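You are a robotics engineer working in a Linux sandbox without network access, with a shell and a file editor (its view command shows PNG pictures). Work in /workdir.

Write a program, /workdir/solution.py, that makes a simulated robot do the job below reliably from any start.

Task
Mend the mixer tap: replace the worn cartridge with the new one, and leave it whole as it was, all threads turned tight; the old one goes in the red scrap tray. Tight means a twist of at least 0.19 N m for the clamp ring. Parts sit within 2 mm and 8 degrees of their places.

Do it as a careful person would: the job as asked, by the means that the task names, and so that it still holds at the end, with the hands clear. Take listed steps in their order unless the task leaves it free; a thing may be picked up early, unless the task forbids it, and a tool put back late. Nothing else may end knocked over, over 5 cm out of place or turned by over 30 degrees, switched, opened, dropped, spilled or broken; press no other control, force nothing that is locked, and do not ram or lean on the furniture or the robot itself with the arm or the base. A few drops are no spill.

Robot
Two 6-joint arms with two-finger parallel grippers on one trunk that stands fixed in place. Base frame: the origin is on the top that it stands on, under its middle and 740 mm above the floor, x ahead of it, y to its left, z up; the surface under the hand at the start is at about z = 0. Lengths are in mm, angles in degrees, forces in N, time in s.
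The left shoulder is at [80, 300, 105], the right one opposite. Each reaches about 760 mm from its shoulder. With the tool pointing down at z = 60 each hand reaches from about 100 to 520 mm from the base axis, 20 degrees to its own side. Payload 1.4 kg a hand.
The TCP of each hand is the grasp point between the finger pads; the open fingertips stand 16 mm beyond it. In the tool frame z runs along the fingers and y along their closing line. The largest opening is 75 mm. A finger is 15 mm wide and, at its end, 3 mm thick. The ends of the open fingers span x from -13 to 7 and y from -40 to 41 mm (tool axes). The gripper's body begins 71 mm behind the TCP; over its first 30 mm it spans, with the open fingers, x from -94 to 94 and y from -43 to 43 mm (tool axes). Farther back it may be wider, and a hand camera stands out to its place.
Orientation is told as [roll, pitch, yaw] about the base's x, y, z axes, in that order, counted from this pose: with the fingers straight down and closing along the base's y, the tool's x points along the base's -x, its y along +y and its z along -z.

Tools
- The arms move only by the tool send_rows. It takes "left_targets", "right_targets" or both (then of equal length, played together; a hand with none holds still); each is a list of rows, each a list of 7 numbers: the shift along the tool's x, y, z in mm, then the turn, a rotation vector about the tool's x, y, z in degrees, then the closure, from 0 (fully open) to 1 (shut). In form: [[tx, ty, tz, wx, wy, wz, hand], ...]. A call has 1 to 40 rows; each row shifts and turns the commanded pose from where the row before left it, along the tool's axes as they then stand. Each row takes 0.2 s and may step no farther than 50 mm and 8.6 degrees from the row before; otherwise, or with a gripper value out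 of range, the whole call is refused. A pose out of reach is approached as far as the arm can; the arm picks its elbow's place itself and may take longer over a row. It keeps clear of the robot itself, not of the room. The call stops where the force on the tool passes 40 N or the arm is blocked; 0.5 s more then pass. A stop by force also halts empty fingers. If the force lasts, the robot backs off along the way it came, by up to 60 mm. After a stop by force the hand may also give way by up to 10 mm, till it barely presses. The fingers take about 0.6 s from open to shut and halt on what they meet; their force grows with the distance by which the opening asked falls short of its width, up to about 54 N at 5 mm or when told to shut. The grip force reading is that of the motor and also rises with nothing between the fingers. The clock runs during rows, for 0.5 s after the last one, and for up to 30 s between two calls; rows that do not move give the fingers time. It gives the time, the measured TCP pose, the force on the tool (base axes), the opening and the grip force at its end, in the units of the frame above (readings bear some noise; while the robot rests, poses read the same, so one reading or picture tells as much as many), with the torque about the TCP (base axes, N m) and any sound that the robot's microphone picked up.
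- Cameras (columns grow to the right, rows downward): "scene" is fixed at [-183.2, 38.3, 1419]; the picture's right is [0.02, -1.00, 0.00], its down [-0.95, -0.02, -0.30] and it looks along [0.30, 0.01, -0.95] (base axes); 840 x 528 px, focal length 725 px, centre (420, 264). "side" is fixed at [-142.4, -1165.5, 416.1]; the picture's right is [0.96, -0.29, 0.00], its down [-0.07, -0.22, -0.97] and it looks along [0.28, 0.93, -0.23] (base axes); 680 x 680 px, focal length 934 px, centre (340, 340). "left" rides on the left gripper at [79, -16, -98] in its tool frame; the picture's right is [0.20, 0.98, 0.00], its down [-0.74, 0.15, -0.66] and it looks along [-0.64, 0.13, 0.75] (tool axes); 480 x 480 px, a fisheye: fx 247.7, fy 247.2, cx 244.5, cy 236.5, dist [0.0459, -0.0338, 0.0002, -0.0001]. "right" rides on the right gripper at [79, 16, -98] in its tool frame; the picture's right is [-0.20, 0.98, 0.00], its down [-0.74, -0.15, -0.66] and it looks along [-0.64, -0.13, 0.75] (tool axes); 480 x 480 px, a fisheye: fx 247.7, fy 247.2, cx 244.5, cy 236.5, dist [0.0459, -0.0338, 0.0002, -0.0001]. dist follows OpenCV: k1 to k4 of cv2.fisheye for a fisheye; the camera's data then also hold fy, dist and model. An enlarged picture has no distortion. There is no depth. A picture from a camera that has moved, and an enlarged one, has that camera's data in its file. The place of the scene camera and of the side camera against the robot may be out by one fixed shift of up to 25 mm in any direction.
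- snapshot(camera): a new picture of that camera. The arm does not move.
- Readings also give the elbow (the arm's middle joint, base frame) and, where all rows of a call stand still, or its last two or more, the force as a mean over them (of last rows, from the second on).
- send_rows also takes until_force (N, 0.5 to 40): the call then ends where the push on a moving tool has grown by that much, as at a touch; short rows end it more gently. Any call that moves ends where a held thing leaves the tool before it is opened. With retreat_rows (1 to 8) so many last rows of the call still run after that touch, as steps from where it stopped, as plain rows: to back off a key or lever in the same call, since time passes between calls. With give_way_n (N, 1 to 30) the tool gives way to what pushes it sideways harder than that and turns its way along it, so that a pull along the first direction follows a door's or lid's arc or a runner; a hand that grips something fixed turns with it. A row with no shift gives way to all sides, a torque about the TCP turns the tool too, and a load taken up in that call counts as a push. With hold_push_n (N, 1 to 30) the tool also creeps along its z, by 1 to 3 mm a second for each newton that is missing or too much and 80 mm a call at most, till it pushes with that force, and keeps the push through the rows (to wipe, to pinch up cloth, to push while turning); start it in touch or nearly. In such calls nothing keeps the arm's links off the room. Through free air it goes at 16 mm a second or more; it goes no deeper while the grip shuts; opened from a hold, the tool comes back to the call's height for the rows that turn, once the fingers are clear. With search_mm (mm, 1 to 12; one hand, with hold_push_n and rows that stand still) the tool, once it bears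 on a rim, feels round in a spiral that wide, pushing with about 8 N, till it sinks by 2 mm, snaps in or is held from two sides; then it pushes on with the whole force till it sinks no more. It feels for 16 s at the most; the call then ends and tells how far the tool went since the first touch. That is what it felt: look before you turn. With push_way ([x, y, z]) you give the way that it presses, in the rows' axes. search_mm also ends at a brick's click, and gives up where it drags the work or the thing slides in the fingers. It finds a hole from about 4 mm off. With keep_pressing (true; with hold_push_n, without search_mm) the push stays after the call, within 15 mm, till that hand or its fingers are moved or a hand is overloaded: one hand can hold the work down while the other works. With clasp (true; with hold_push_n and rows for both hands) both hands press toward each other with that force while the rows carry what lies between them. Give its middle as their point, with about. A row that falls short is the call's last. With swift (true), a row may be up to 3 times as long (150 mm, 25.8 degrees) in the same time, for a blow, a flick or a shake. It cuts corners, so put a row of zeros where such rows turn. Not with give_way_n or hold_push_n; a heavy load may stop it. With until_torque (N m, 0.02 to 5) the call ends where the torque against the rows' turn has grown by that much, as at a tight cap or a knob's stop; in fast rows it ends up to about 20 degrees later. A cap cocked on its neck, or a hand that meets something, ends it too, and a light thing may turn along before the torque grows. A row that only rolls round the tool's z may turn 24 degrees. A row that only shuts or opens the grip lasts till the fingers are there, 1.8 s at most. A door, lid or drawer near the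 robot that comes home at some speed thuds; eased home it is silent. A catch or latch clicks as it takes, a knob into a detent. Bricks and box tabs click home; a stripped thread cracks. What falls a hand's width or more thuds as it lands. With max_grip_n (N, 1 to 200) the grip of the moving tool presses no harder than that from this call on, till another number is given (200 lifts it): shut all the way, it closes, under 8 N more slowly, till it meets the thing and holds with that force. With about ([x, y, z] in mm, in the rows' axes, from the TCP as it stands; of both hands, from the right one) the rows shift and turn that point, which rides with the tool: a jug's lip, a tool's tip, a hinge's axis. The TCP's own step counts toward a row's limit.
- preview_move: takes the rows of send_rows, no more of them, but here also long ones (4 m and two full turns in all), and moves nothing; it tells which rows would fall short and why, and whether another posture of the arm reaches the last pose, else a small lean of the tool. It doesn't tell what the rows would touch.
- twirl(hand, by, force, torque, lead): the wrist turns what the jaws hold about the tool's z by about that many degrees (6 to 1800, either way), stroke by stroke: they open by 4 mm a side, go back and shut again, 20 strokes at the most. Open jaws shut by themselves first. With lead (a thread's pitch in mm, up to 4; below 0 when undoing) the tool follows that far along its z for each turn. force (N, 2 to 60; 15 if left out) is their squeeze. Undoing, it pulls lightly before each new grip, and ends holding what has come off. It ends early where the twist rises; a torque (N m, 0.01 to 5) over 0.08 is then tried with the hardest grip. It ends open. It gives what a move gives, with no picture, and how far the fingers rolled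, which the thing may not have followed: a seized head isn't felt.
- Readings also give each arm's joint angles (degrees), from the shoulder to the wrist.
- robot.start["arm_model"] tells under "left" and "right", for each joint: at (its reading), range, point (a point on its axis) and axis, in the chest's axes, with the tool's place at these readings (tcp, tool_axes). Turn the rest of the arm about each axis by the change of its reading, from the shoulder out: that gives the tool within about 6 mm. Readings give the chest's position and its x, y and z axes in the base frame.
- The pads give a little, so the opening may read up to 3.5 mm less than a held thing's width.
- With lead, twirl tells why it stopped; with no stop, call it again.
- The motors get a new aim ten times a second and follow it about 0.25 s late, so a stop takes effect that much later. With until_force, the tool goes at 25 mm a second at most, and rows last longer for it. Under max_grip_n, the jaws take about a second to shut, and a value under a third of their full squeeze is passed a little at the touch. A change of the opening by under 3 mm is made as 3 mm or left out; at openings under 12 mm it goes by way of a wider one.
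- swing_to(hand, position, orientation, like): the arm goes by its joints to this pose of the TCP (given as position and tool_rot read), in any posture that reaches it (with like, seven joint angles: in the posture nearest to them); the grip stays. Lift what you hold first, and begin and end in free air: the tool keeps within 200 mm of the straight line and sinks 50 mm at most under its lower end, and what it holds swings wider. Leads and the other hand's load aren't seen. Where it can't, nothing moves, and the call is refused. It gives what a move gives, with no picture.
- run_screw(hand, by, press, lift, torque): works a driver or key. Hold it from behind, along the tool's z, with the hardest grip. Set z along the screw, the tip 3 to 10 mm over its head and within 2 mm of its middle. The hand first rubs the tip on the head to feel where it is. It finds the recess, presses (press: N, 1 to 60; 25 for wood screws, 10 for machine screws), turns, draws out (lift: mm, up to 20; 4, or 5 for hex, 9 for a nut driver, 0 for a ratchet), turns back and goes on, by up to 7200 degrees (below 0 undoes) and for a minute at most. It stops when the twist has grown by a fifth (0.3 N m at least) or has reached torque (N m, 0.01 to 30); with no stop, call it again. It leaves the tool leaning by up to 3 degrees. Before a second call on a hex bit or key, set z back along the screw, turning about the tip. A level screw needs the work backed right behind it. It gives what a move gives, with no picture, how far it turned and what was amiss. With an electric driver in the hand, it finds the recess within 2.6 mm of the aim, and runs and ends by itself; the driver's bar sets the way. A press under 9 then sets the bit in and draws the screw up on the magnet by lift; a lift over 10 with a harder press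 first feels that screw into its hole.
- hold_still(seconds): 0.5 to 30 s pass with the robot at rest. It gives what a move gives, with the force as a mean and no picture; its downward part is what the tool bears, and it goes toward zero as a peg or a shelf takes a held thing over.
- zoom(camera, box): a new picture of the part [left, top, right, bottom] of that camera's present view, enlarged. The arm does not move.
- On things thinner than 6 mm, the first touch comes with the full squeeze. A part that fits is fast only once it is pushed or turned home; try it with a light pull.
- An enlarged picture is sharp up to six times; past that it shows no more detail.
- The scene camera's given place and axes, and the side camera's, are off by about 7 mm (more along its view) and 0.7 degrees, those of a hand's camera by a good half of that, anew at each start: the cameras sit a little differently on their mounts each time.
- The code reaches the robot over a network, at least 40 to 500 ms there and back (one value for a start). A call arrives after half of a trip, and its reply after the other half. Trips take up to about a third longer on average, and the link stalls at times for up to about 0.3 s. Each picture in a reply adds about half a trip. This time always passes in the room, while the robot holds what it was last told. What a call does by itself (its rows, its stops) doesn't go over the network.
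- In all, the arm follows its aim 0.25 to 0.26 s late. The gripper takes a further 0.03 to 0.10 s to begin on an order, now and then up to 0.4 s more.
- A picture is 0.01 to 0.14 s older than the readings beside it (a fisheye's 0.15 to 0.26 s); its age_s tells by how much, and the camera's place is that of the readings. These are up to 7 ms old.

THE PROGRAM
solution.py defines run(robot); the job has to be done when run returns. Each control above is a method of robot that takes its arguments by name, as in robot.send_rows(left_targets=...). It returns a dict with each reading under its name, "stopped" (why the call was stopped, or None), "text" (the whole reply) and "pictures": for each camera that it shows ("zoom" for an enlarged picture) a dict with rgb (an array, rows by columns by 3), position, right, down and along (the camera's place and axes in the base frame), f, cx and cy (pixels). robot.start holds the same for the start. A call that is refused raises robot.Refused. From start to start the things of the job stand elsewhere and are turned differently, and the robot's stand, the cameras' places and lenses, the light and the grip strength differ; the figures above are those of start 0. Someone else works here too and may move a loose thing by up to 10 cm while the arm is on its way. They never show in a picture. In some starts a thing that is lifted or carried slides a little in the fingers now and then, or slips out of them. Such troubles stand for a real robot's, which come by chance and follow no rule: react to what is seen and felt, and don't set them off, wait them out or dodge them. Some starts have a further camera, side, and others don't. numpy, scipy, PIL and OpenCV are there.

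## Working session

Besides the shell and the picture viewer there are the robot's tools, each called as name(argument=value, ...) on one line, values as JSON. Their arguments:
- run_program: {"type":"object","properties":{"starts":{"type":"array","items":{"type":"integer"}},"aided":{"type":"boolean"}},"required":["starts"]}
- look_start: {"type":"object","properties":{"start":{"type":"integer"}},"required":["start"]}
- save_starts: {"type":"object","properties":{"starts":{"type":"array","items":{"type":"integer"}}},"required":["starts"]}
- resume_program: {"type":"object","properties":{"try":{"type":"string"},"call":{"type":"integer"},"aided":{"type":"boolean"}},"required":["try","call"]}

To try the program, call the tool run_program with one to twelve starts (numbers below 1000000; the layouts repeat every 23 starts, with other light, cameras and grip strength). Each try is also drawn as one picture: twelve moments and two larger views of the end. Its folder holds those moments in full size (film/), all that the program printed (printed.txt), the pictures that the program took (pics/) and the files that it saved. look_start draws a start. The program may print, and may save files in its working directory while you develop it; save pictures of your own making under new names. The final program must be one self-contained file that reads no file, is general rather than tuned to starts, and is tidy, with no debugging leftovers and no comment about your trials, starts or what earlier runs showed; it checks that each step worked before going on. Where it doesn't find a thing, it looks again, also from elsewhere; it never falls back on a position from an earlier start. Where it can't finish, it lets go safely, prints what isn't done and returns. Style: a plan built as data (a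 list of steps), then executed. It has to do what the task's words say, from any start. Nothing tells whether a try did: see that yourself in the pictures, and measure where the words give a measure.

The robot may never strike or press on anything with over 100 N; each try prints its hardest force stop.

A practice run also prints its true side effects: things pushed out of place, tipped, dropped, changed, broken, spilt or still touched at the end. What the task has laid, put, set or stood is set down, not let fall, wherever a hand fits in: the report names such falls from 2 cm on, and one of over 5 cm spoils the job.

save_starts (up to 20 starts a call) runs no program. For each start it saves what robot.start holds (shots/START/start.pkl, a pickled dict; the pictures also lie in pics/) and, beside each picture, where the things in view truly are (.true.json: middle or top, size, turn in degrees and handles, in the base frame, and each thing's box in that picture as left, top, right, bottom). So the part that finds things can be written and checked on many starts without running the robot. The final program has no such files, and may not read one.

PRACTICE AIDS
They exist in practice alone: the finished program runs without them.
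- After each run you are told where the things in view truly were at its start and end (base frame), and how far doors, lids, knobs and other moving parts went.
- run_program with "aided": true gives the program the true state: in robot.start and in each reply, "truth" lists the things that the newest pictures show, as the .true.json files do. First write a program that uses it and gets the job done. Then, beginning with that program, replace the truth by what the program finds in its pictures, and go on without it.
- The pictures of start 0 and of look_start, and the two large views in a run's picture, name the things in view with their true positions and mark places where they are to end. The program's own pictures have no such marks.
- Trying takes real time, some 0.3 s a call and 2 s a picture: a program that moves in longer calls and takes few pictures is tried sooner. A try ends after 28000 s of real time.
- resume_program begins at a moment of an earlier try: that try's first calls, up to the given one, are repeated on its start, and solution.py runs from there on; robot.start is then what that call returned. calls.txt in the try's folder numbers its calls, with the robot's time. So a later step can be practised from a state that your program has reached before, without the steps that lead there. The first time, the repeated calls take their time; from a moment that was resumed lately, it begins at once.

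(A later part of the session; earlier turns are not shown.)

View /workdir/v/a.png

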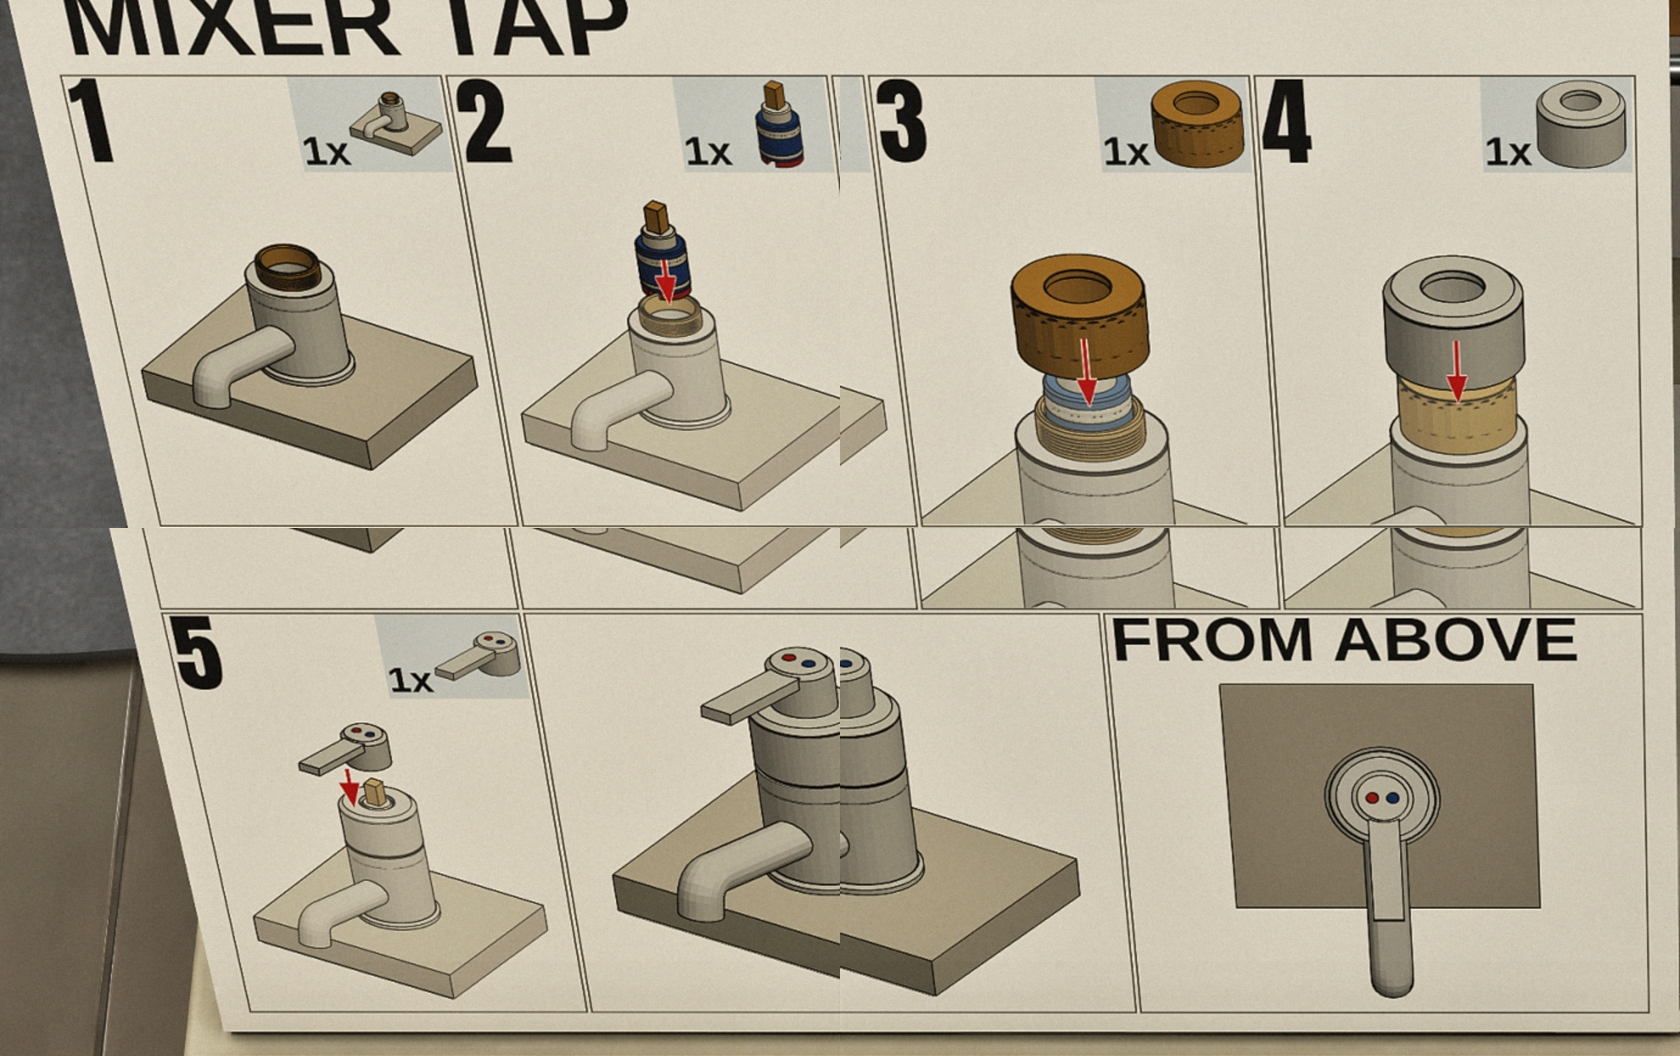

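View /workdir/v/b.png

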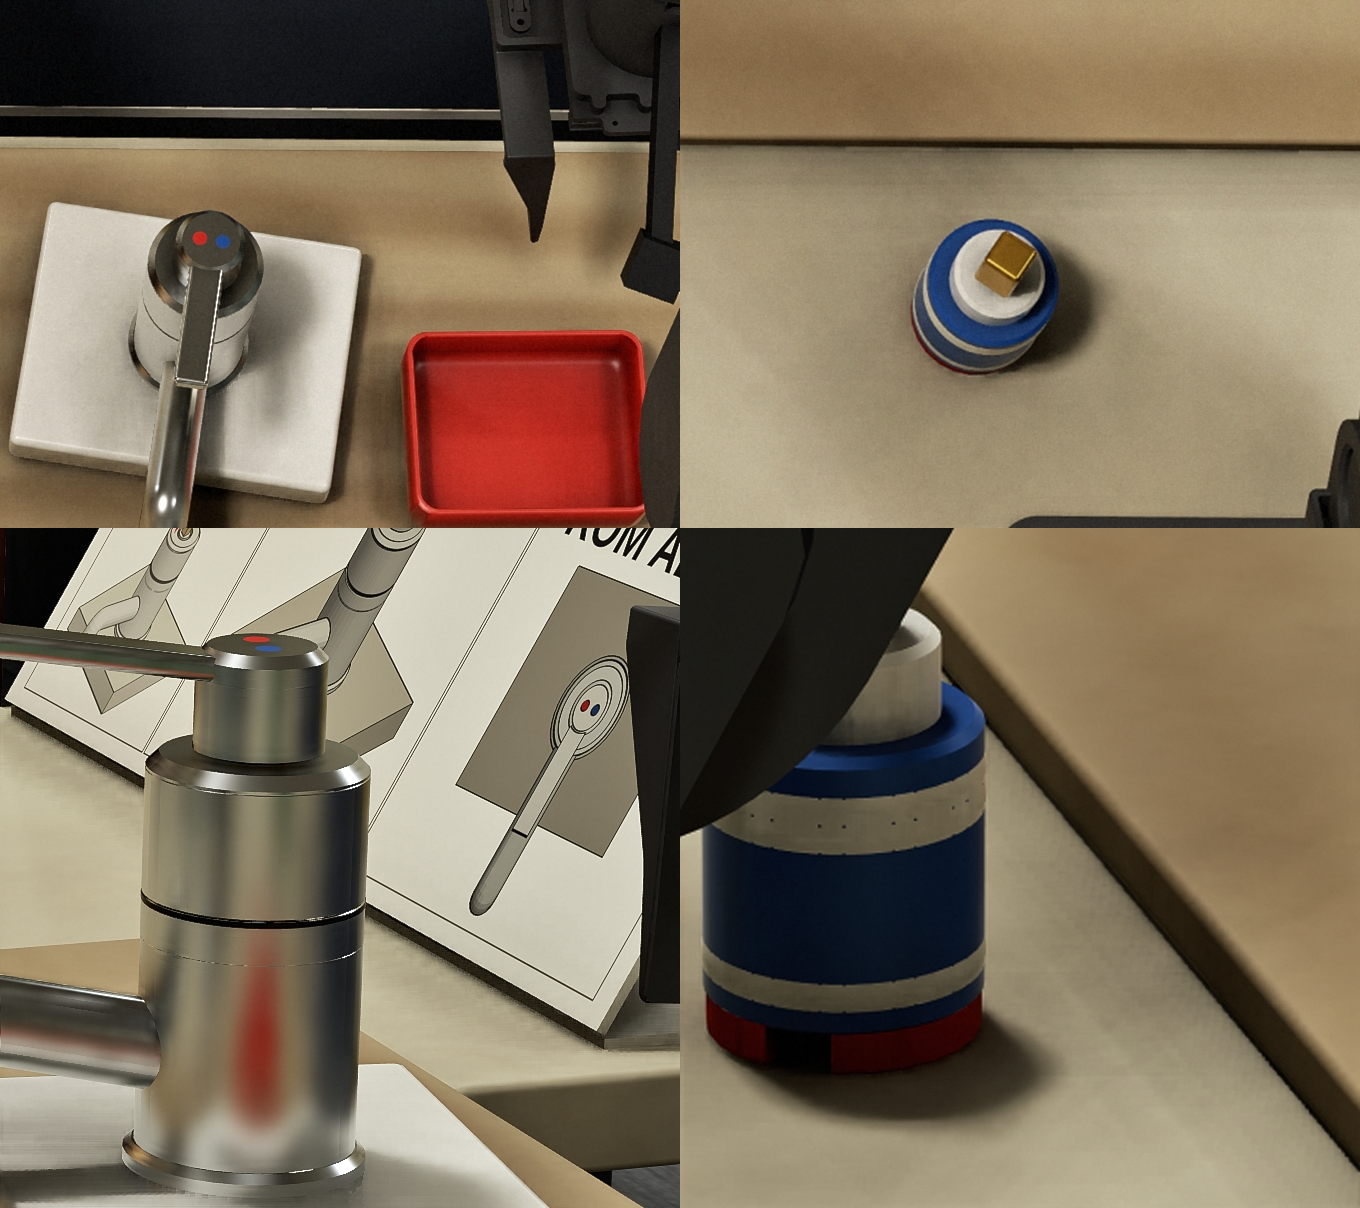

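```bash
cd /workdir; mkdir -p dev; cat > dev/kin.py <<'EOF'
import numpy as np
from scipy.spatial.transform import Rotation as Rot
DOWN=np.diag([-1.,1,-1])
def rv(v): return Rot.from_rotvec(v,degrees=True).as_matrix()
class Kin:
    def __init__(s,start,side):
        m=start['arm_model'][side]; use=[0,1,3,4,5,6]
        c=np.array(start['chest position']); A=np.array(start['chest axes']).T
        s.q0=np.array(m['at'])[use]; s.lim=np.array(m['range'])[use]
        s.pt=np.array(m['point'])[use]@A.T+c; s.ax=np.array(m['axis'])[use]@A.T
        s.ax/=np.linalg.norm(s.ax,axis=1)[:,None]
        s.p0=A@np.array(m['tcp'])+c; s.R0=Rot.from_matrix(A@np.array(m['tool_axes']).T).as_matrix()
    def fk(s,q,jac=False):
        R=np.eye(3);t=np.zeros(3);ax=[];pt=[]
        for i in range(6):
            ax.append(R@s.ax[i]);pt.append(R@s.pt[i]+t)
            Ri=rv(s.ax[i]*(q[i]-s.q0[i])); t=t+R@(s.pt[i]-Ri@s.pt[i]); R=R@Ri
        p=R@s.p0+t; Rt=R@s.R0
        if not jac: return p,Rt
        ax=np.array(ax);pt=np.array(pt)
        return p,Rt,np.vstack([np.cross(ax,p-pt).T*np.pi/180,ax.T])
    def ik(s,p,R,q=None):
        q=np.array(s.q0 if q is None else q,float)
        for _ in range(60):
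            pp,RR,J=s.fk(q,True)
            e=np.r_[p-pp,Rot.from_matrix(R@RR.T).as_rotvec(degrees=True)]
            if np.abs(e).max()<1e-2: break
            d=np.linalg.solve(J.T@J+1e-3*np.eye(6),J.T@e); q+=d*min(1,20/np.abs(d).max())
        return q,np.abs(e).max()
EOF
python3 -c "
import sys;sys.path.insert(0,'dev')
from kin import *
import pickle
s=pickle.load(open('shots/0/start.pkl','rb'))
k=Kin(s,'right')
print(k.fk([0,0,90,90,90,0]))
for tilt in (0,3,6,10,15,20,25,30,40):
  R=rv([0,-tilt,0])@DOWN
  out=[]
  for r in range(120,520,30):
    zs=[z for z in range(0,420,4) if (lambda q,e: e<.1 and (q>k.lim[:,0]).all() and (q<k.lim[:,1]).all())(*k.ik(np.array([60+r,-300,z]),R))]
    out.append(max(zs) if zs else -1)
  print(tilt,out)
print(list(range(120,520,30)))
import json
for i in range(23):
    t={a['name']:a for a in json.load(open(f'shots/{i}/pics/000_scene.true.json'))['things']}
    b=np.array([60,300 if i==5 else -300])
    d=np.array(t['dome cover']['centre'][:2])-b; c=np.array(t['new cartridge']['centre'][:2])-b;y=np.array(t['red scrap tray']['centre'][:2])-b
    az=np.degrees(np.arctan2(d[1],d[0]))
    print(i,'tap r %.0f az %.0f  spout rel %.0f | cart r %.0f az %.0f | tray r %.0f az %.0f'%(np.hypot(*d),az,t['dome cover']['yaw']+90-az,np.hypot(*c),np.degrees(np.arctan2(c[1],c[0])),np.hypot(*y),np.degrees(np.arctan2(y[1],y[0]))))
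"
```

```text
(array([ 280.99411523, -299.97328579,  188.7427592 ]), array([[-9.99999988e-01, -1.19760187e-04,  9.84170969e-05],
       [-1.19757266e-04,  9.99999992e-01,  2.96831502e-05],
       [-9.84206510e-05,  2.96713637e-05, -9.99999995e-01]]))
0 [156, 168, 176, 176, 176, 172, 168, 156, 140, 120, 88, 48, -1, -1]
3 [164, 176, 184, 188, 188, 188, 180, 172, 156, 136, 112, 76, 16, -1]
6 [172, 184, 192, 200, 200, 200, 192, 184, 172, 156, 132, 100, 48, -1]
10 [180, 196, 208, 212, 216, 216, 212, 204, 192, 176, 156, 128, 88, 16]
15 [192, 212, 224, 232, 236, 236, 236, 228, 220, 204, 188, 160, 128, 72]
20 [208, 228, 240, 252, 256, 260, 256, 252, 244, 232, 216, 192, 160, 116]
25 [224, 244, 260, 272, 276, 280, 280, 276, 272, 260, 244, 224, 196, 156]
30 [244, 264, 280, 292, 300, 304, 304, 300, 296, 284, 272, 252, 224, 192]
40 [284, 308, 324, 340, 348, 352, 352, 352, 344, 336, 324, 304, 280, 252]
[120, 150, 180, 210, 240, 270, 300, 330, 360, 390, 420, 450, 480, 510]
0 tap r 365 az 32  spout rel -41 | cart r 131 az 52 | tray r 273 az 7
1 tap r 316 az 37  spout rel -60 | cart r 202 az -20 | tray r 273 az 6
2 tap r 249 az 35  spout rel -41 | cart r 329 az 14 | tray r 301 az -20
3 tap r 259 az 40  spout rel -10 | cart r 205 az -12 | tray r 321 az -14
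4 tap r 328 az 38  spout rel -43 | cart r 204 az 62 | tray r 262 az 3
5 tap r 301 az -2  spout rel 7 | cart r 199 az -52 | tray r 320 az -59
6 tap r 327 az 42  spout rel -44 | cart r 225 az 7 | tray r 310 az -6
7 tap r 327 az 28  spout rel -30 | cart r 190 az 7 | tray r 297 az -13
8 tap r 296 az 28  spout rel -24 | cart r 202 az -3 | tray r 313 az -8
9 tap r 289 az 31  spout rel 5 | cart r 197 az -30 | tray r 295 az -22
10 tap r 287 az 28  spout rel 6 | cart r 210 az -38 | tray r 310 az -20
11 tap r 321 az 29  spout rel 26 | cart r 412 az -17 | tray r 422 az -2
12 tap r 284 az 40  spout rel -26 | cart r 208 az 8 | tray r 294 az -13
13 tap r 323 az 11  spout rel -26 | cart r 199 az -45 | tray r 345 az -23
14 tap r 299 az 36  spout rel -67 | cart r 320 az 8 | tray r 233 az -30
15 tap r 352 az 34  spout rel -17 | cart r 206 az 10 | tray r 303 az -4
16 tap r 351 az 44  spout rel 25 | cart r 391 az 16 | tray r 239 az -5
17 tap r 336 az 40  spout rel -34 | cart r 148 az -19 | tray r 281 az -15
18 tap r 270 az 37  spout rel -35 | cart r 306 az 7 | tray r 195 az -43
19 tap r 350 az 34  spout rel -12 | cart r 155 az 69 | tray r 310 az -3
20 tap r 240 az 29  spout rel -53 | cart r 147 az -37 | tray r 291 az -21
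21 tap r 299 az 38  spout rel -24 | cart r 205 az -0 | tray r 305 az -8
22 tap r 310 az 37  spout rel -52 | cart r 232 az -7 | tray r 313 az -8
```

run_program(starts=[6], aided=true)

```text
start 6: the program ran to its end; ended at 46 s after 44 calls; force stops 0; side effects: none; picture: runs/005_start6/film.png
truly, at the start (base frame, mm): mixer tap body middle [277.0, -82.0, 58.0], turned -92.0 degrees; new cartridge middle [283.0, -274.0, 38.0], turned 109.0 degrees; dome cover middle [305.0, -83.0, 113.0], turned -92.0 degrees; tap lever middle [277.0, -82.0, 146.0], turned -92.0 degrees; scrap top [368.0, -332.0, 12.0], turned -89.0 degrees; red scrap tray middle [368.0, -332.0, 22.0], turned -89.0 degrees; mixer tap board middle [324.0, -137.0, 12.0], turned -89.0 degrees; mixer tap leaflet middle [626.0, 265.0, 133.0], turned -89.0 degrees; green t-shirt middle [361.0, -602.0, 32.0], its own corners (two of the hem, then the upper outer ends) [[365.0, -681.0, 1.0], [357.0, -609.0, 1.0], [459.0, -553.0, 1.0], [284.0, -657.0, 1.0]], the middle of its top edge [383.0, -518.0, 5.0], 20% lying open
truly, at the end (base frame, mm): mixer tap body middle [277.0, -82.0, 58.0], turned -92.0 degrees; new cartridge middle [283.0, -274.0, 38.0], turned 109.0 degrees; dome cover middle [305.0, -83.0, 113.0], turned -92.0 degrees; tap lever middle [277.0, -82.0, 146.0], turned -92.0 degrees; scrap top [368.0, -332.0, 12.0], turned -89.0 degrees; mixer tap board middle [324.0, -137.0, 12.0], turned -89.0 degrees; mixer tap leaflet middle [626.0, 265.0, 133.0], turned -89.0 degrees; red scrap tray middle [368.0, -332.0, 22.0], turned -89.0 degrees
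02, 0.01] w 75.0 0.1 q [41.8, 6.0, 0.0, 81.0, 72.9, 89.9, -0.3] 
[0, 0, 1]1 34.8 [306.2, -79.7, 199.7] [0.0, -20.1, 42.1] F [0.5, 1.0, -1.8] T [0.0, -0.03, 0.0] w 75.0 0.0 q [41.8, 6.0, 0.0, 80.9, 73.0, 89.9, -0.3] 
[0, 0, 1]1 35.8 [306.2, -79.7, 199.7] [0.0, -20.1, 42.1] F [0.1, 0.0, -0.7] T [0.03, 0.0, -0.01] w 75.0 0.0 q [41.8, 6.0, 0.0, 80.9, 73.0, 89.9, -0.3] 
[0, 0, 1]1 36.9 [305.6, -80.1, 199.6] [0.0, -19.9, 42.1] F [-0.7, -0.3, -0.9] T [0.02, -0.02, -0.05] w 75.0 0.0 q [41.8, 6.0, 0.0, 80.9, 73.2, 89.9, -0.3] 
[0, 0, 1]1 37.9 [305.3, -80.4, 200.4] [0.0, -19.8, 42.1] F [-0.9, 0.0, -0.6] T [-0.01, -0.02, -0.01] w 75.0 0.0 q [41.8, 6.0, 0.0, 80.8, 73.4, 89.9, -0.3] 
[0, 0, 1]1 39.0 [305.2, -80.2, 202.3] [0.0, -20.0, 42.1] F [-2.3, -1.2, -1.7] T [0.02, -0.05, 0.02] w 75.0 0.1 q [41.9, 6.1, 0.0, 80.3, 73.7, 89.9, -0.2] 
[0, 0, 1]-1 40.0 [305.4, -80.4, 202.4] [0.0, -20.0, 42.1] F [-0.4, -0.5, -1.7] T [0.01, -0.02, 0.02] w 75.0 0.0 q [41.8, 6.0, 0.0, 80.3, 73.7, 89.9, -0.3] 
[0, 0, 1]-1 41.0 [305.4, -80.4, 202.5] [0.0, -20.0, 42.1] F [0.7, -0.6, -0.7] T [0.0, -0.05, 0.0] w 75.0 0.1 q [41.8, 6.0, 0.0, 80.3, 73.6, 89.9, -0.3] 
[0, 0, 1]-1 42.1 [305.6, -80.6, 202.4] [0.0, -20.0, 42.1] F [0.0, 0.6, -0.3] T [-0.01, -0.01, 0.03] w 75.0 0.2 q [41.8, 6.0, 0.0, 80.3, 73.6, 89.9, -0.3] 
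[0, 0, 1]-1 43.1 [305.5, -80.5, 202.4] [0.0, -20.1, 42.1] F [0.7, 0.5, 1.2] T [-0.05, 0.0, 0.01] w 75.0 0.1 q [41.8, 6.0, 0.0, 80.3, 73.6, 89.9, -0.3] 
[0, 0, 1]-1 44.2 [305.6, -80.3, 201.9] [0.0, -20.0, 42.1] F [0.9, 1.1, 1.0] T [-0.04, 0.03, 0.0] w 75.0 0.0 q [41.8, 6.0, 0.0, 80.4, 73.5, 89.9, -0.3] 
[0, 0, 1]-1 45.3 [305.6, -80.5, 200.3] [0.0, -19.9, 42.1] F [0.3, 1.3, 0.8] T [-0.04, 0.02, 0.0] w 75.0 0.1 q [41.8, 6.0, 0.0, 80.8, 73.3, 89.9, -0.3] 
clock: 45.3
left_position: [397.9, 295.1, 112.9]
left_tool_rot: [-0.4, 0.7, 0.1]
left_wrist_force: [0.0, 0.9, -0.7]
left_wrist_torque: [0.03, -0.02, -0.02]
left_grip_width: 75.0
left_grasp_force: 0.0
left_joint angles: [0.5, 25.3, 0.0, 76.4, 78.9, 89.6, 0.7]
left_elbow: [192.9, 299.1, 343.9]
right_position: [305.6, -80.5, 200.3]
right_tool_rot: [0.0, -19.9, 42.1]
right_wrist_force: [0.3, 1.3, 0.8]
right_wrist_torque: [-0.04, 0.02, 0.0]
right_grip_width: 75.0
right_grasp_force: 0.1
right_joint angles: [41.8, 6.0, 0.0, 80.8, 73.3, 89.9, -0.3]
right_elbow: [94.9, -268.2, 368.1]
right joints allow a turn about the tool's z of: [120.0, -120.0]
chest position: [0.1, 0.0, 105.1]
chest axes: [[1.0, 0.0, 0.0], [0.0, 1.0, 0.0], [0.0, 0.0, 1.0]]
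```

```bash
cd /workdir; head -30 runs/005_start6/printed.txt | cut -c1-200; python3 -c "
import cv2,numpy as np,glob
f=sorted(glob.glob('runs/005_start6/pics/*.png'));print(f)
I=[cv2.imread(x) for x in f[4:7]]
cv2.imwrite('v/a.png',np.hstack(I))
"
```

```text
 1.9 [330.3, -290.7, 200.0] [0.1, -19.5, 0.3] F [0.8, 0.1, 2.4] T [0.0, 0.07, 0.03] w 75.0 0.1 q [2.0, -6.4, 0.0, 93.2, 73.7, 90.5, 1.6] 
 4.5 [304.1, -85.6, 198.8] [-0.5, -19.9, 40.8] F [-2.0, -2.0, -2.9] T [0.01, -0.02, 0.01] w 75.0 0.0 q [41.6, 4.9, 0.0, 82.3, 72.9, 90.8, 0.7] 
 5.6 [306.4, -81.5, 200.4] [0.0, -20.3, 41.6] F [-0.2, -0.5, -0.9] T [0.01, -0.01, -0.08] w 75.0 0.0 q [41.6, 5.7, 0.0, 81.2, 72.9, 90.0, 0.0] 
 6.6 [306.3, -81.5, 200.4] [0.0, -20.3, 41.6] F [0.0, 0.1, 0.8] T [-0.01, 0.03, -0.02] w 75.0 0.1 q [41.6, 5.6, 0.0, 81.2, 72.9, 90.0, 0.0] 
[1, 0, 0]1 8.3 [306.7, -81.9, 200.4] [-0.1, -20.3, 41.6] F [-1.1, -1.0, -0.6] T [-0.04, 0.0, -0.04] w 75.0 0.1 q [41.5, 5.7, 0.0, 81.2, 72.9, 90.0, -0.1] 
[1, 0, 0]1 9.3 [306.8, -82.1, 200.4] [-0.1, -20.3, 41.7] F [-0.3, -0.2, -0.2] T [-0.06, 0.01, -0.05] w 75.0 0.0 q [41.4, 5.7, 0.0, 81.2, 72.9, 90.0, -0.2] 
[1, 0, 0]1 10.5 [307.1, -82.3, 200.4] [-0.1, -20.3, 41.7] F [-1.7, -0.6, -0.4] T [0.03, 0.0, 0.0] w 75.0 0.1 q [41.4, 5.7, 0.0, 81.2, 72.9, 90.0, -0.3] 
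[1, 0, 0]1 11.5 [307.3, -82.5, 200.4] [-0.1, -20.3, 41.8] F [-1.1, -1.1, -1.6] T [-0.02, -0.01, -0.02] w 75.0 0.0 q [41.3, 5.7, 0.0, 81.2, 72.9, 90.0, -0.4] 
[1, 0, 0]1 12.6 [308.2, -82.0, 200.0] [-0.1, -20.2, 41.8] F [-1.6, -0.9, -2.2] T [0.0, -0.03, -0.06] w 75.0 0.0 q [41.3, 5.9, 0.0, 81.0, 72.9, 89.9, -0.4] 
[1, 0, 0]1 13.7 [309.3, -82.1, 199.6] [-0.1, -20.1, 41.9] F [-0.7, -1.5, -1.3] T [-0.04, -0.04, -0.02] w 75.0 0.0 q [41.2, 6.1, 0.0, 80.9, 72.9, 89.9, -0.6] 
[1, 0, 0]-1 14.7 [309.3, -82.1, 199.7] [-0.1, -20.2, 41.9] F [-1.6, -1.8, -0.3] T [0.03, -0.03, -0.06] w 75.0 0.0 q [41.2, 6.1, 0.0, 80.8, 72.9, 89.9, -0.6] 
[1, 0, 0]-1 15.8 [309.2, -82.0, 199.8] [-0.1, -20.2, 41.9] F [-0.5, -0.4, -0.2] T [-0.01, 0.01, -0.05] w 75.0 0.0 q [41.2, 6.1, 0.0, 80.9, 72.9, 89.9, -0.6] 
[1, 0, 0]-1 16.8 [308.8, -81.6, 199.8] [-0.1, -20.2, 42.0] F [0.5, 0.3, -0.7] T [-0.01, 0.02, -0.01] w 75.0 0.1 q [41.3, 6.1, 0.0, 80.9, 72.9, 89.9, -0.6] 
[1, 0, 0]-1 17.9 [308.7, -81.3, 199.8] [-0.1, -20.2, 42.0] F [0.4, 0.6, 0.9] T [-0.03, 0.02, -0.03] w 75.0 0.1 q [41.4, 6.1, 0.0, 80.9, 72.9, 89.9, -0.6] 
[1, 0, 0]-1 18.9 [308.3, -81.0, 199.9] [-0.1, -20.2, 42.0] F [0.4, 0.5, 0.1] T [0.02, 0.0, -0.03] w 75.0 0.0 q [41.4, 6.0, 0.0, 80.9, 72.9, 89.9, -0.6] 
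[1, 0, 0]-1 20.0 [308.2, -80.9, 199.9] [-0.1, -20.2, 42.1] F [1.5, 0.8, 0.0] T [-0.02, 0.02, -0.02] w 75.0 0.2 q [41.5, 6.0, 0.0, 80.9, 72.9, 89.9, -0.6] 
[0, 1, 0]1 21.1 [308.2, -80.9, 199.9] [-0.1, -20.2, 42.1] F [0.2, -0.1, 1.1] T [-0.01, -0.02, 0.02] w 75.0 0.1 q [41.5, 6.0, 0.0, 80.9, 72.9, 89.9, -0.6] 
[0, 1, 0]1 22.1 [307.5, -79.9, 199.9] [-0.1, -20.2, 42.2] F [1.1, 0.3, 0.4] T [0.0, -0.01, 0.01] w 75.0 0.0 q [41.7, 6.0, 0.0, 80.9, 72.9, 89.9, -0.5] 
[0, 1, 0]1 23.1 [307.3, -79.6, 199.9] [-0.1, -20.2, 42.2] F [0.7, -0.5, -0.9] T [0.0, -0.02, 0.03] w 75.0 0.2 q [41.7, 6.1, 0.0, 80.9, 72.9, 89.9, -0.5] 
[0, 1, 0]1 24.2 [306.1, -78.6, 200.0] [0.0, -20.2, 42.3] F [-1.1, -1.3, -0.9] T [0.01, -0.02, -0.03] w 75.0 0.0 q [42.0, 6.1, 0.0, 80.9, 72.9, 89.9, -0.3] 
[0, 1, 0]1 25.3 [305.4, -77.8, 199.9] [0.0, -20.2, 42.3] F [-0.2, -0.8, -0.5] T [0.0, 0.01, 0.03] w 75.0 0.0 q [42.1, 6.1, 0.0, 80.9, 72.9, 89.9, -0.2] 
[0, 1, 0]1 26.3 [305.4, -77.8, 199.9] [0.0, -20.2, 42.3] F [-0.1, -0.7, 0.4] T [-0.03, 0.0, 0.0] w 75.0 0.0 q [42.1, 6.1, 0.0, 80.8, 72.9, 89.9, -0.2] 
[0, 1, 0]-1 27.4 [305.4, -77.8, 200.0] [0.0, -20.2, 42.3] F [-0.8, -1.6, -0.8] T [-0.01, -0.02, 0.03] w 75.0 0.1 q [42.1, 6.1, 0.0, 80.8, 72.9, 89.9, -0.2] 
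[0, 1, 0]-1 28.4 [305.6, -78.0, 200.0] [0.0, -20.2, 42.3] F [0.2, -0.8, -0.6] T [0.0, -0.04, 0.0] w 75.0 0.0 q [42.1, 6.1, 0.0, 80.8, 72.9, 89.9, -0.2] 
[0, 1, 0]-1 29.5 [305.9, -78.3, 200.0] [0.0, -20.2, 42.2] F [0.6, 0.8, -0.3] T [-0.03, 0.02, -0.01] w 75.0 0.0 q [42.0, 6.1, 0.0, 80.9, 72.9, 89.9, -0.2] 
[0, 1, 0]-1 30.5 [306.2, -78.6, 200.0] [0.0, -20.2, 42.2] F [0.9, 0.1, 0.2] T [0.01, 0.01, 0.04] w 75.0 0.0 q [41.9, 6.0, 0.0, 80.9, 72.9, 89.9, -0.2] 
[0, 1, 0]-1 31.6 [306.2, -79.1, 199.6] [0.0, -20.1, 42.1] F [2.2, 1.0, 0.4] T [0.0, -0.03, 0.0] w 75.0 0.1 q [41.9, 6.0, 0.0, 81.0, 72.9, 89.9, -0.2] 
[0, 1, 0]-1 32.6 [306.4, -79.4, 199.7] [0.0, -20.1, 42.1] F [0.1, 1.4, 0.6] T [-0.01, 0.01, -0.04] w 75.0 0.0 q [41.8, 6.0, 0.0, 81.0, 72.9, 89.9, -0.3] 
[0, 0, 1]1 33.7 [306.4, -79.4, 199.7] [0.0, -20.1, 42.1] F [0.5, 0.7, 0.9] T [0.01, -0.02, 0.01] w 75.0 0.1 q [41.8, 6.0, 0.0, 81.0, 72.9, 89.9, -0.3] 
[0, 0, 1]1 34.8 [306.2, -79.7, 199.7] [0.0, -20.1, 42.1] F [0.5, 1.0, -1.8] T [0.0, -0.03, 0.0] w 75.0 0.0 q [41.8, 6.0, 0.0, 80.9, 73.0, 89.9, -0.3] 
['runs/005_start6/pics/000_left.png', 'runs/005_start6/pics/000_right.png', 'runs/005_start6/pics/000_scene.png', 'runs/005_start6/pics/000_side.png', 'runs/005_start6/pics/006_right.png', 'runs/005_start6/pics/007_zoom.png', 'runs/005_start6/pics/008_zoom.png', 'runs/005_start6/pics/052_right.png']
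```

View /workdir/v/a.png

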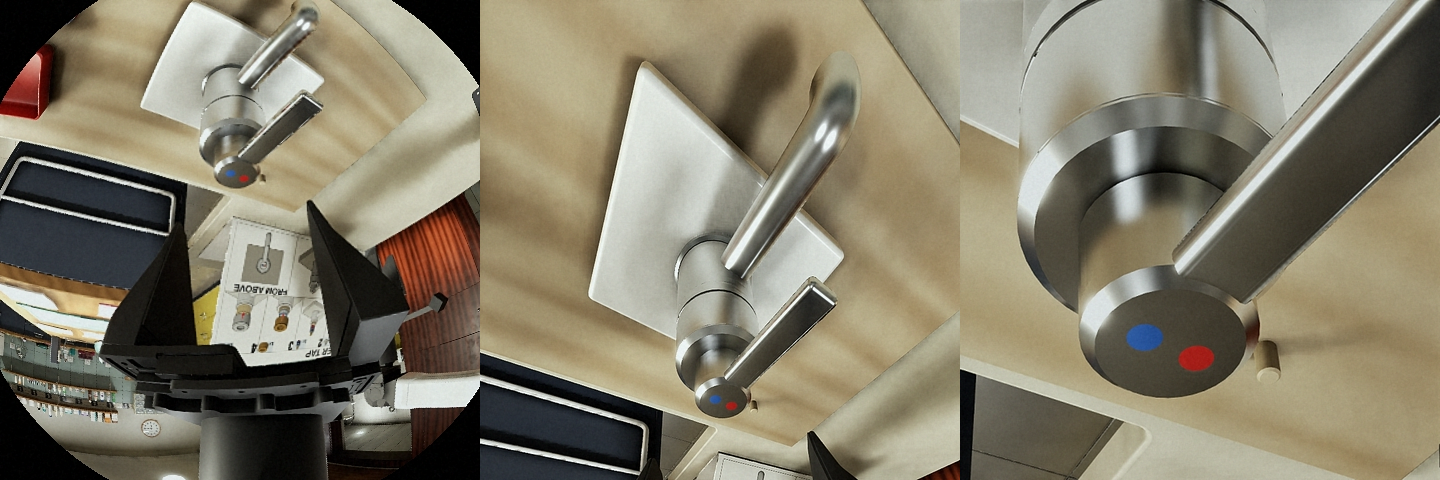

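```bash
cd /workdir; cat >> dev/base.py <<'EOF'
def proj(p, X):
    d=np.array(X,float)-p['position']; c=np.stack([d@p['right'],d@p['down'],d@p['along']],-1)
    if p.get('model')=='fisheye':
        r=np.hypot(c[...,0],c[...,1])+1e-9; t=np.arctan2(r,c[...,2]); k=p['dist']
        td=t*(1+k[0]*t**2+k[1]*t**4+k[2]*t**6+k[3]*t**8)
        return np.stack([p['cx']+p['f']*c[...,0]*td/r,p['cy']+p['fy']*c[...,1]*td/r],-1)
    return np.stack([p['cx']+p['f']*c[...,0]/c[...,2],p['cy']+p['f']*c[...,1]/c[...,2]],-1)
def zoom_at(robot,cam,X,half,pic=None):
    p=pic or robot.start['pictures'][cam]; u=proj(p,X)
    h=half*p['f']/np.linalg.norm(np.array(X)-p['position'])
    H,W=p['rgb'].shape[:2]
    return robot.zoom(camera=cam,box=[int(max(0,u[0]-h)),int(max(0,u[1]-h)),int(min(W,u[0]+h)),int(min(H,u[1]+h))])['pictures']['zoom']
EOF
cat > dev/e2.py <<'EOF'
def run(robot):
    T=truth(robot.start); c=np.array(T['dome cover']['centre']); n=np.array(T['new cartridge']['centre'])
    a=Arm(robot,'right'); az=a.az(c)
    a.goto([250,-420,110],ori(-15,0)); a.show()
    zoom_at(robot,'side',np.array(a.r['right_position'])+[20,0,30],80)
    a.goto([250,-420,110],ori(-15,0,-90)); a.show()
    zoom_at(robot,'side',np.array(a.r['right_position'])+[0,0,30],80)
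    a.goto([250,-420,110],ori(-15,0,0)); a.show()
    zoom_at(robot,'side',c+[0,0,-25],90)
    a.goto([n[0],n[1],110],ori(a.az(n),20)); a.show()
    p=robot.snapshot(camera='right')['pictures']['right']
    zoom_at(robot,'right',n,50,p)
    a.goto([n[0],n[1],85],ori(a.az(n),35)); a.show()
    p=robot.snapshot(camera='right')['pictures']['right']
    zoom_at(robot,'right',n,50,p)
    a.goto([n[0],n[1],200],ori(a.az(n),20)); a.show()
    a.goto([c[0],c[1],200],ori(az,20)); a.show()
    def dither(d):
        p,R=pose(a.r,'right'); rows=[]; prev=np.zeros(3)
        for k,amp in enumerate([4,-3.2,2.5,-1.9,1.3,-.8,.4,0]):
            cur=np.array(d)+amp*np.array([.6,.9,.7]); rows.append([*(R.T@(cur-prev)),0,0,0,0]); prev=cur
        a.rows(rows)
    dither([0,0,0]); a.show('d')
    for d in ([1,0,0],[0,1,0],[0,0,1]):
        for sgn in (1,1,1,-1,-1,-1):
            dither(np.array(d,float)*sgn); a.show(str(d)+str(sgn))
EOF
cat dev/base.py dev/e2.py > solution.py
```

```text
(no output)
```

run_program(starts=[6], aided=true)

```text
start 6: the program ran to its end; ended at 63 s after 33 calls; force stops 0; side effects: none; picture: runs/006_start6/film.png
truly, at the start (base frame, mm): mixer tap body middle [277.0, -82.0, 58.0], turned -92.0 degrees; new cartridge middle [283.0, -274.0, 38.0], turned 109.0 degrees; dome cover middle [305.0, -83.0, 113.0], turned -92.0 degrees; tap lever middle [277.0, -82.0, 146.0], turned -92.0 degrees; scrap top [368.0, -332.0, 12.0], turned -89.0 degrees; red scrap tray middle [368.0, -332.0, 22.0], turned -89.0 degrees; mixer tap board middle [324.0, -137.0, 12.0], turned -89.0 degrees; mixer tap leaflet middle [626.0, 265.0, 133.0], turned -89.0 degrees; green t-shirt middle [361.0, -602.0, 32.0], its own corners (two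 of the hem, then the upper outer ends) [[365.0, -681.0, 1.0], [357.0, -609.0, 1.0], [459.0, -553.0, 1.0], [284.0, -657.0, 1.0]], the middle of its top edge [383.0, -518.0, 5.0], 20% lying open
truly, at the end (base frame, mm): mixer tap body middle [277.0, -82.0, 58.0], turned -92.0 degrees; new cartridge middle [283.0, -274.0, 38.0], turned 109.0 degrees; dome cover middle [305.0, -83.0, 113.0], turned -92.0 degrees; tap lever middle [277.0, -82.0, 146.0], turned -92.0 degrees; scrap top [368.0, -332.0, 12.0], turned -89.0 degrees; mixer tap board middle [324.0, -137.0, 12.0], turned -89.0 degrees; mixer tap leaflet middle [626.0, 265.0, 133.0], turned -89.0 degrees; red scrap tray middle [368.0, -332.0, 22.0], turned -89.0 degrees
41.1, 6.2, 0.0, 80.2, 73.9, 90.2, 0.4] 
[1, 0, 0]1 28.7 [308.7, -83.8, 202.5] [-0.1, -19.8, 40.8] F [-0.1, 0.4, 0.3] T [-0.02, 0.01, -0.04] w 75.0 0.1 q [41.0, 6.3, 0.0, 79.9, 74.0, 90.1, 0.2] 
[1, 0, 0]-1 30.9 [307.8, -84.1, 201.6] [-0.1, -19.6, 40.9] F [0.7, 0.9, -0.5] T [-0.02, 0.01, -0.01] w 75.0 0.1 q [41.1, 6.2, 0.0, 80.1, 74.0, 90.1, 0.2] 
[1, 0, 0]-1 33.2 [307.3, -84.0, 201.8] [-0.1, -19.8, 41.0] F [-1.0, 0.1, -0.1] T [0.01, 0.03, -0.01] w 75.0 0.1 q [41.2, 5.9, 0.0, 80.5, 73.8, 90.1, 0.2] 
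[1, 0, 0]-1 35.5 [306.6, -84.1, 201.7] [-0.1, -19.8, 41.0] F [0.2, -0.7, 0.7] T [0.03, -0.02, -0.02] w 75.0 0.0 q [41.2, 5.8, 0.0, 80.6, 73.8, 90.1, 0.2] 
[0, 1, 0]1 37.7 [306.3, -84.1, 202.7] [-0.1, -20.0, 41.1] F [0.2, -0.4, -0.2] T [-0.01, 0.0, -0.06] w 75.0 0.1 q [41.3, 5.7, 0.0, 80.6, 73.8, 90.2, 0.2] 
[0, 1, 0]1 40.0 [305.8, -82.8, 202.1] [-0.1, -19.9, 41.3] F [-0.5, -1.6, -0.5] T [0.01, -0.06, 0.01] w 75.0 0.1 q [41.5, 5.8, 0.0, 80.5, 73.8, 90.2, 0.2] 
[0, 1, 0]1 42.2 [306.0, -81.9, 202.6] [-0.1, -19.9, 41.4] F [0.6, 0.0, 0.1] T [0.01, 0.0, -0.01] w 75.0 0.0 q [41.6, 6.0, 0.0, 80.2, 73.8, 90.2, 0.2] 
[0, 1, 0]-1 44.5 [306.2, -82.5, 202.2] [-0.1, -19.9, 41.3] F [-0.3, -0.2, -0.9] T [0.01, 0.01, 0.0] w 75.0 0.0 q [41.5, 6.0, 0.0, 80.3, 73.9, 90.2, 0.2] 
[0, 1, 0]-1 46.7 [305.3, -83.2, 202.3] [-0.1, -19.9, 41.3] F [0.0, 0.1, 0.6] T [-0.03, 0.0, -0.02] w 75.0 0.0 q [41.5, 5.8, 0.0, 80.5, 73.8, 90.1, 0.2] 
[0, 1, 0]-1 49.0 [305.2, -84.3, 202.6] [-0.1, -19.9, 41.2] F [-0.4, 0.1, -0.3] T [0.0, 0.02, -0.01] w 75.0 0.0 q [41.4, 5.6, 0.0, 80.7, 73.8, 90.1, 0.2] 
[0, 0, 1]1 51.2 [305.7, -84.2, 203.6] [-0.1, -20.0, 41.2] F [2.0, 1.2, 0.0] T [0.0, -0.03, -0.03] w 75.0 0.1 q [41.3, 5.7, 0.0, 80.3, 74.0, 90.1, 0.1] 
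[0, 0, 1]1 53.5 [304.9, -83.8, 204.6] [-0.1, -19.9, 41.3] F [-0.4, -1.6, -0.3] T [0.02, 0.0, 0.0] w 75.0 0.1 q [41.5, 5.7, 0.0, 80.1, 74.3, 90.1, 0.2] 
[0, 0, 1]1 55.7 [305.1, -84.1, 205.6] [-0.1, -19.9, 41.2] F [-0.5, -0.1, 0.2] T [-0.04, 0.0, 0.01] w 75.0 0.1 q [41.4, 5.7, 0.0, 79.8, 74.6, 90.1, 0.2] 
[0, 0, 1]-1 58.0 [305.2, -84.5, 204.9] [-0.1, -19.8, 41.2] F [0.5, -0.2, -0.4] T [-0.01, -0.02, 0.01] w 75.0 0.1 q [41.4, 5.8, 0.0, 79.9, 74.5, 90.1, 0.2] 
[0, 0, 1]-1 60.2 [305.0, -84.6, 203.5] [-0.1, -19.8, 41.2] F [0.4, 0.0, 0.2] T [0.02, -0.02, -0.03] w 75.0 0.1 q [41.4, 5.7, 0.0, 80.4, 74.2, 90.1, 0.2] 
[0, 0, 1]-1 62.5 [305.0, -84.5, 203.4] [-0.1, -19.9, 41.2] F [-0.7, 0.3, 0.5] T [0.0, 0.01, -0.02] w 75.0 0.0 q [41.4, 5.5, 0.0, 80.6, 74.0, 90.1, 0.2]
```

```bash
cd /workdir; cat > dev/sheet.py <<'EOF'
import sys,glob,cv2,numpy as np,os
# sheet.py out cols size files...
out,cols,size=sys.argv[1],int(sys.argv[2]),int(sys.argv[3]); I=[]
for f in sys.argv[4:]:
    im=cv2.imread(f); s=size/max(im.shape[:2]); im=cv2.resize(im,None,fx=s,fy=s,interpolation=cv2.INTER_AREA if s<1 else cv2.INTER_CUBIC)
    cv2.putText(im,os.path.basename(f)[:-4],(3,14),0,.45,(0,255,255),1); I.append(im)
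H=max(i.shape[0] for i in I)
I=[np.pad(i,((0,H-i.shape[0]),(0,size-i.shape[1]),(0,0))) for i in I]
while len(I)%cols: I.append(I[0]*0)
cv2.imwrite(out,np.vstack([np.hstack(I[j:j+cols]) for j in range(0,len(I),cols)]))
EOF
python3 dev/sheet.py v/a.png 3 560 runs/006_start6/pics/*zoom.png; head -12 runs/006_start6/printed.txt | cut -c1-180
```

```text
 2.5 [251.1, -418.9, 110.3] [-0.1, 0.7, -15.2] F [1.1, -0.1, 1.4] T [0.01, 0.04, -0.01] w 75.0 0.1 q [-29.0, -0.3, 0.0, 108.4, 72.5, 90.2, -13.8] 
 6.7 [251.2, -422.9, 110.4] [-0.9, 0.1, 74.6] F [0.7, -0.5, -0.1] T [0.0, -0.03, 0.01] w 75.0 0.0 q [-21.6, -12.6, 0.0, 119.1, 72.6, 90.0, -96.3] 
 10.8 [246.3, -416.7, 109.2] [0.1, 0.5, -13.8] F [1.0, 1.2, -0.1] T [0.0, -0.01, -0.05] w 75.0 0.0 q [-29.0, -1.5, 0.0, 109.8, 72.3, 90.0, -15.2] 
 13.1 [285.2, -275.3, 111.4] [0.5, -20.0, 6.3] F [1.5, -0.7, 1.0] T [0.03, 0.0, -0.03] w 75.0 0.0 q [5.9, -19.2, 0.0, 123.4, 55.7, 89.4, -0.4] 
 14.9 [284.9, -274.7, 86.4] [-0.8, -35.0, 7.1] F [0.8, -0.6, 0.6] T [0.05, 0.05, 0.03] w 75.0 0.0 q [7.0, -34.0, 0.0, 141.3, 37.7, 90.7, -0.1] 
 17.2 [280.5, -274.2, 195.5] [0.0, -20.4, 6.5] F [-1.0, 0.3, -0.4] T [-0.02, -0.03, 0.03] w 75.0 0.0 q [6.7, -17.7, 0.0, 103.1, 74.1, 90.1, 0.2] 
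 19.7 [305.7, -85.5, 202.3] [0.1, -20.2, 40.5] F [-1.0, -1.4, -1.2] T [0.02, -0.03, -0.02] w 75.0 0.1 q [41.1, 5.2, 0.0, 81.2, 73.4, 90.2, 0.6] 
d 21.9 [306.7, -83.9, 201.4] [0.0, -19.7, 40.6] F [0.3, 1.1, -0.4] T [-0.01, -0.03, -0.05] w 75.0 0.0 q [41.2, 6.0, 0.0, 80.5, 73.8, 90.2, 0.6] 
[1, 0, 0]1 24.2 [307.2, -83.7, 201.9] [0.0, -19.8, 40.7] F [1.3, 0.9, -0.4] T [-0.03, 0.0, -0.02] w 75.0 0.1 q [41.2, 6.1, 0.0, 80.3, 73.9, 90.2, 0.5] 
[1, 0, 0]1 26.4 [307.9, -83.7, 201.7] [0.0, -19.7, 40.7] F [-0.2, 0.0, 0.8] T [-0.01, -0.02, -0.06] w 75.0 0.1 q [41.1, 6.2, 0.0, 80.2, 73.9, 90.2, 0.4] 
[1, 0, 0]1 28.7 [308.7, -83.8, 202.5] [-0.1, -19.8, 40.8] F [-0.1, 0.4, 0.3] T [-0.02, 0.01, -0.04] w 75.0 0.1 q [41.0, 6.3, 0.0, 79.9, 74.0, 90.1, 0.2] 
[1, 0, 0]-1 30.9 [307.8, -84.1, 201.6] [-0.1, -19.6, 40.9] F [0.7, 0.9, -0.5] T [-0.02, 0.01, -0.01] w 75.0 0.1 q [41.1, 6.2, 0.0, 80.1, 74.0, 90.1, 0.2] 
```

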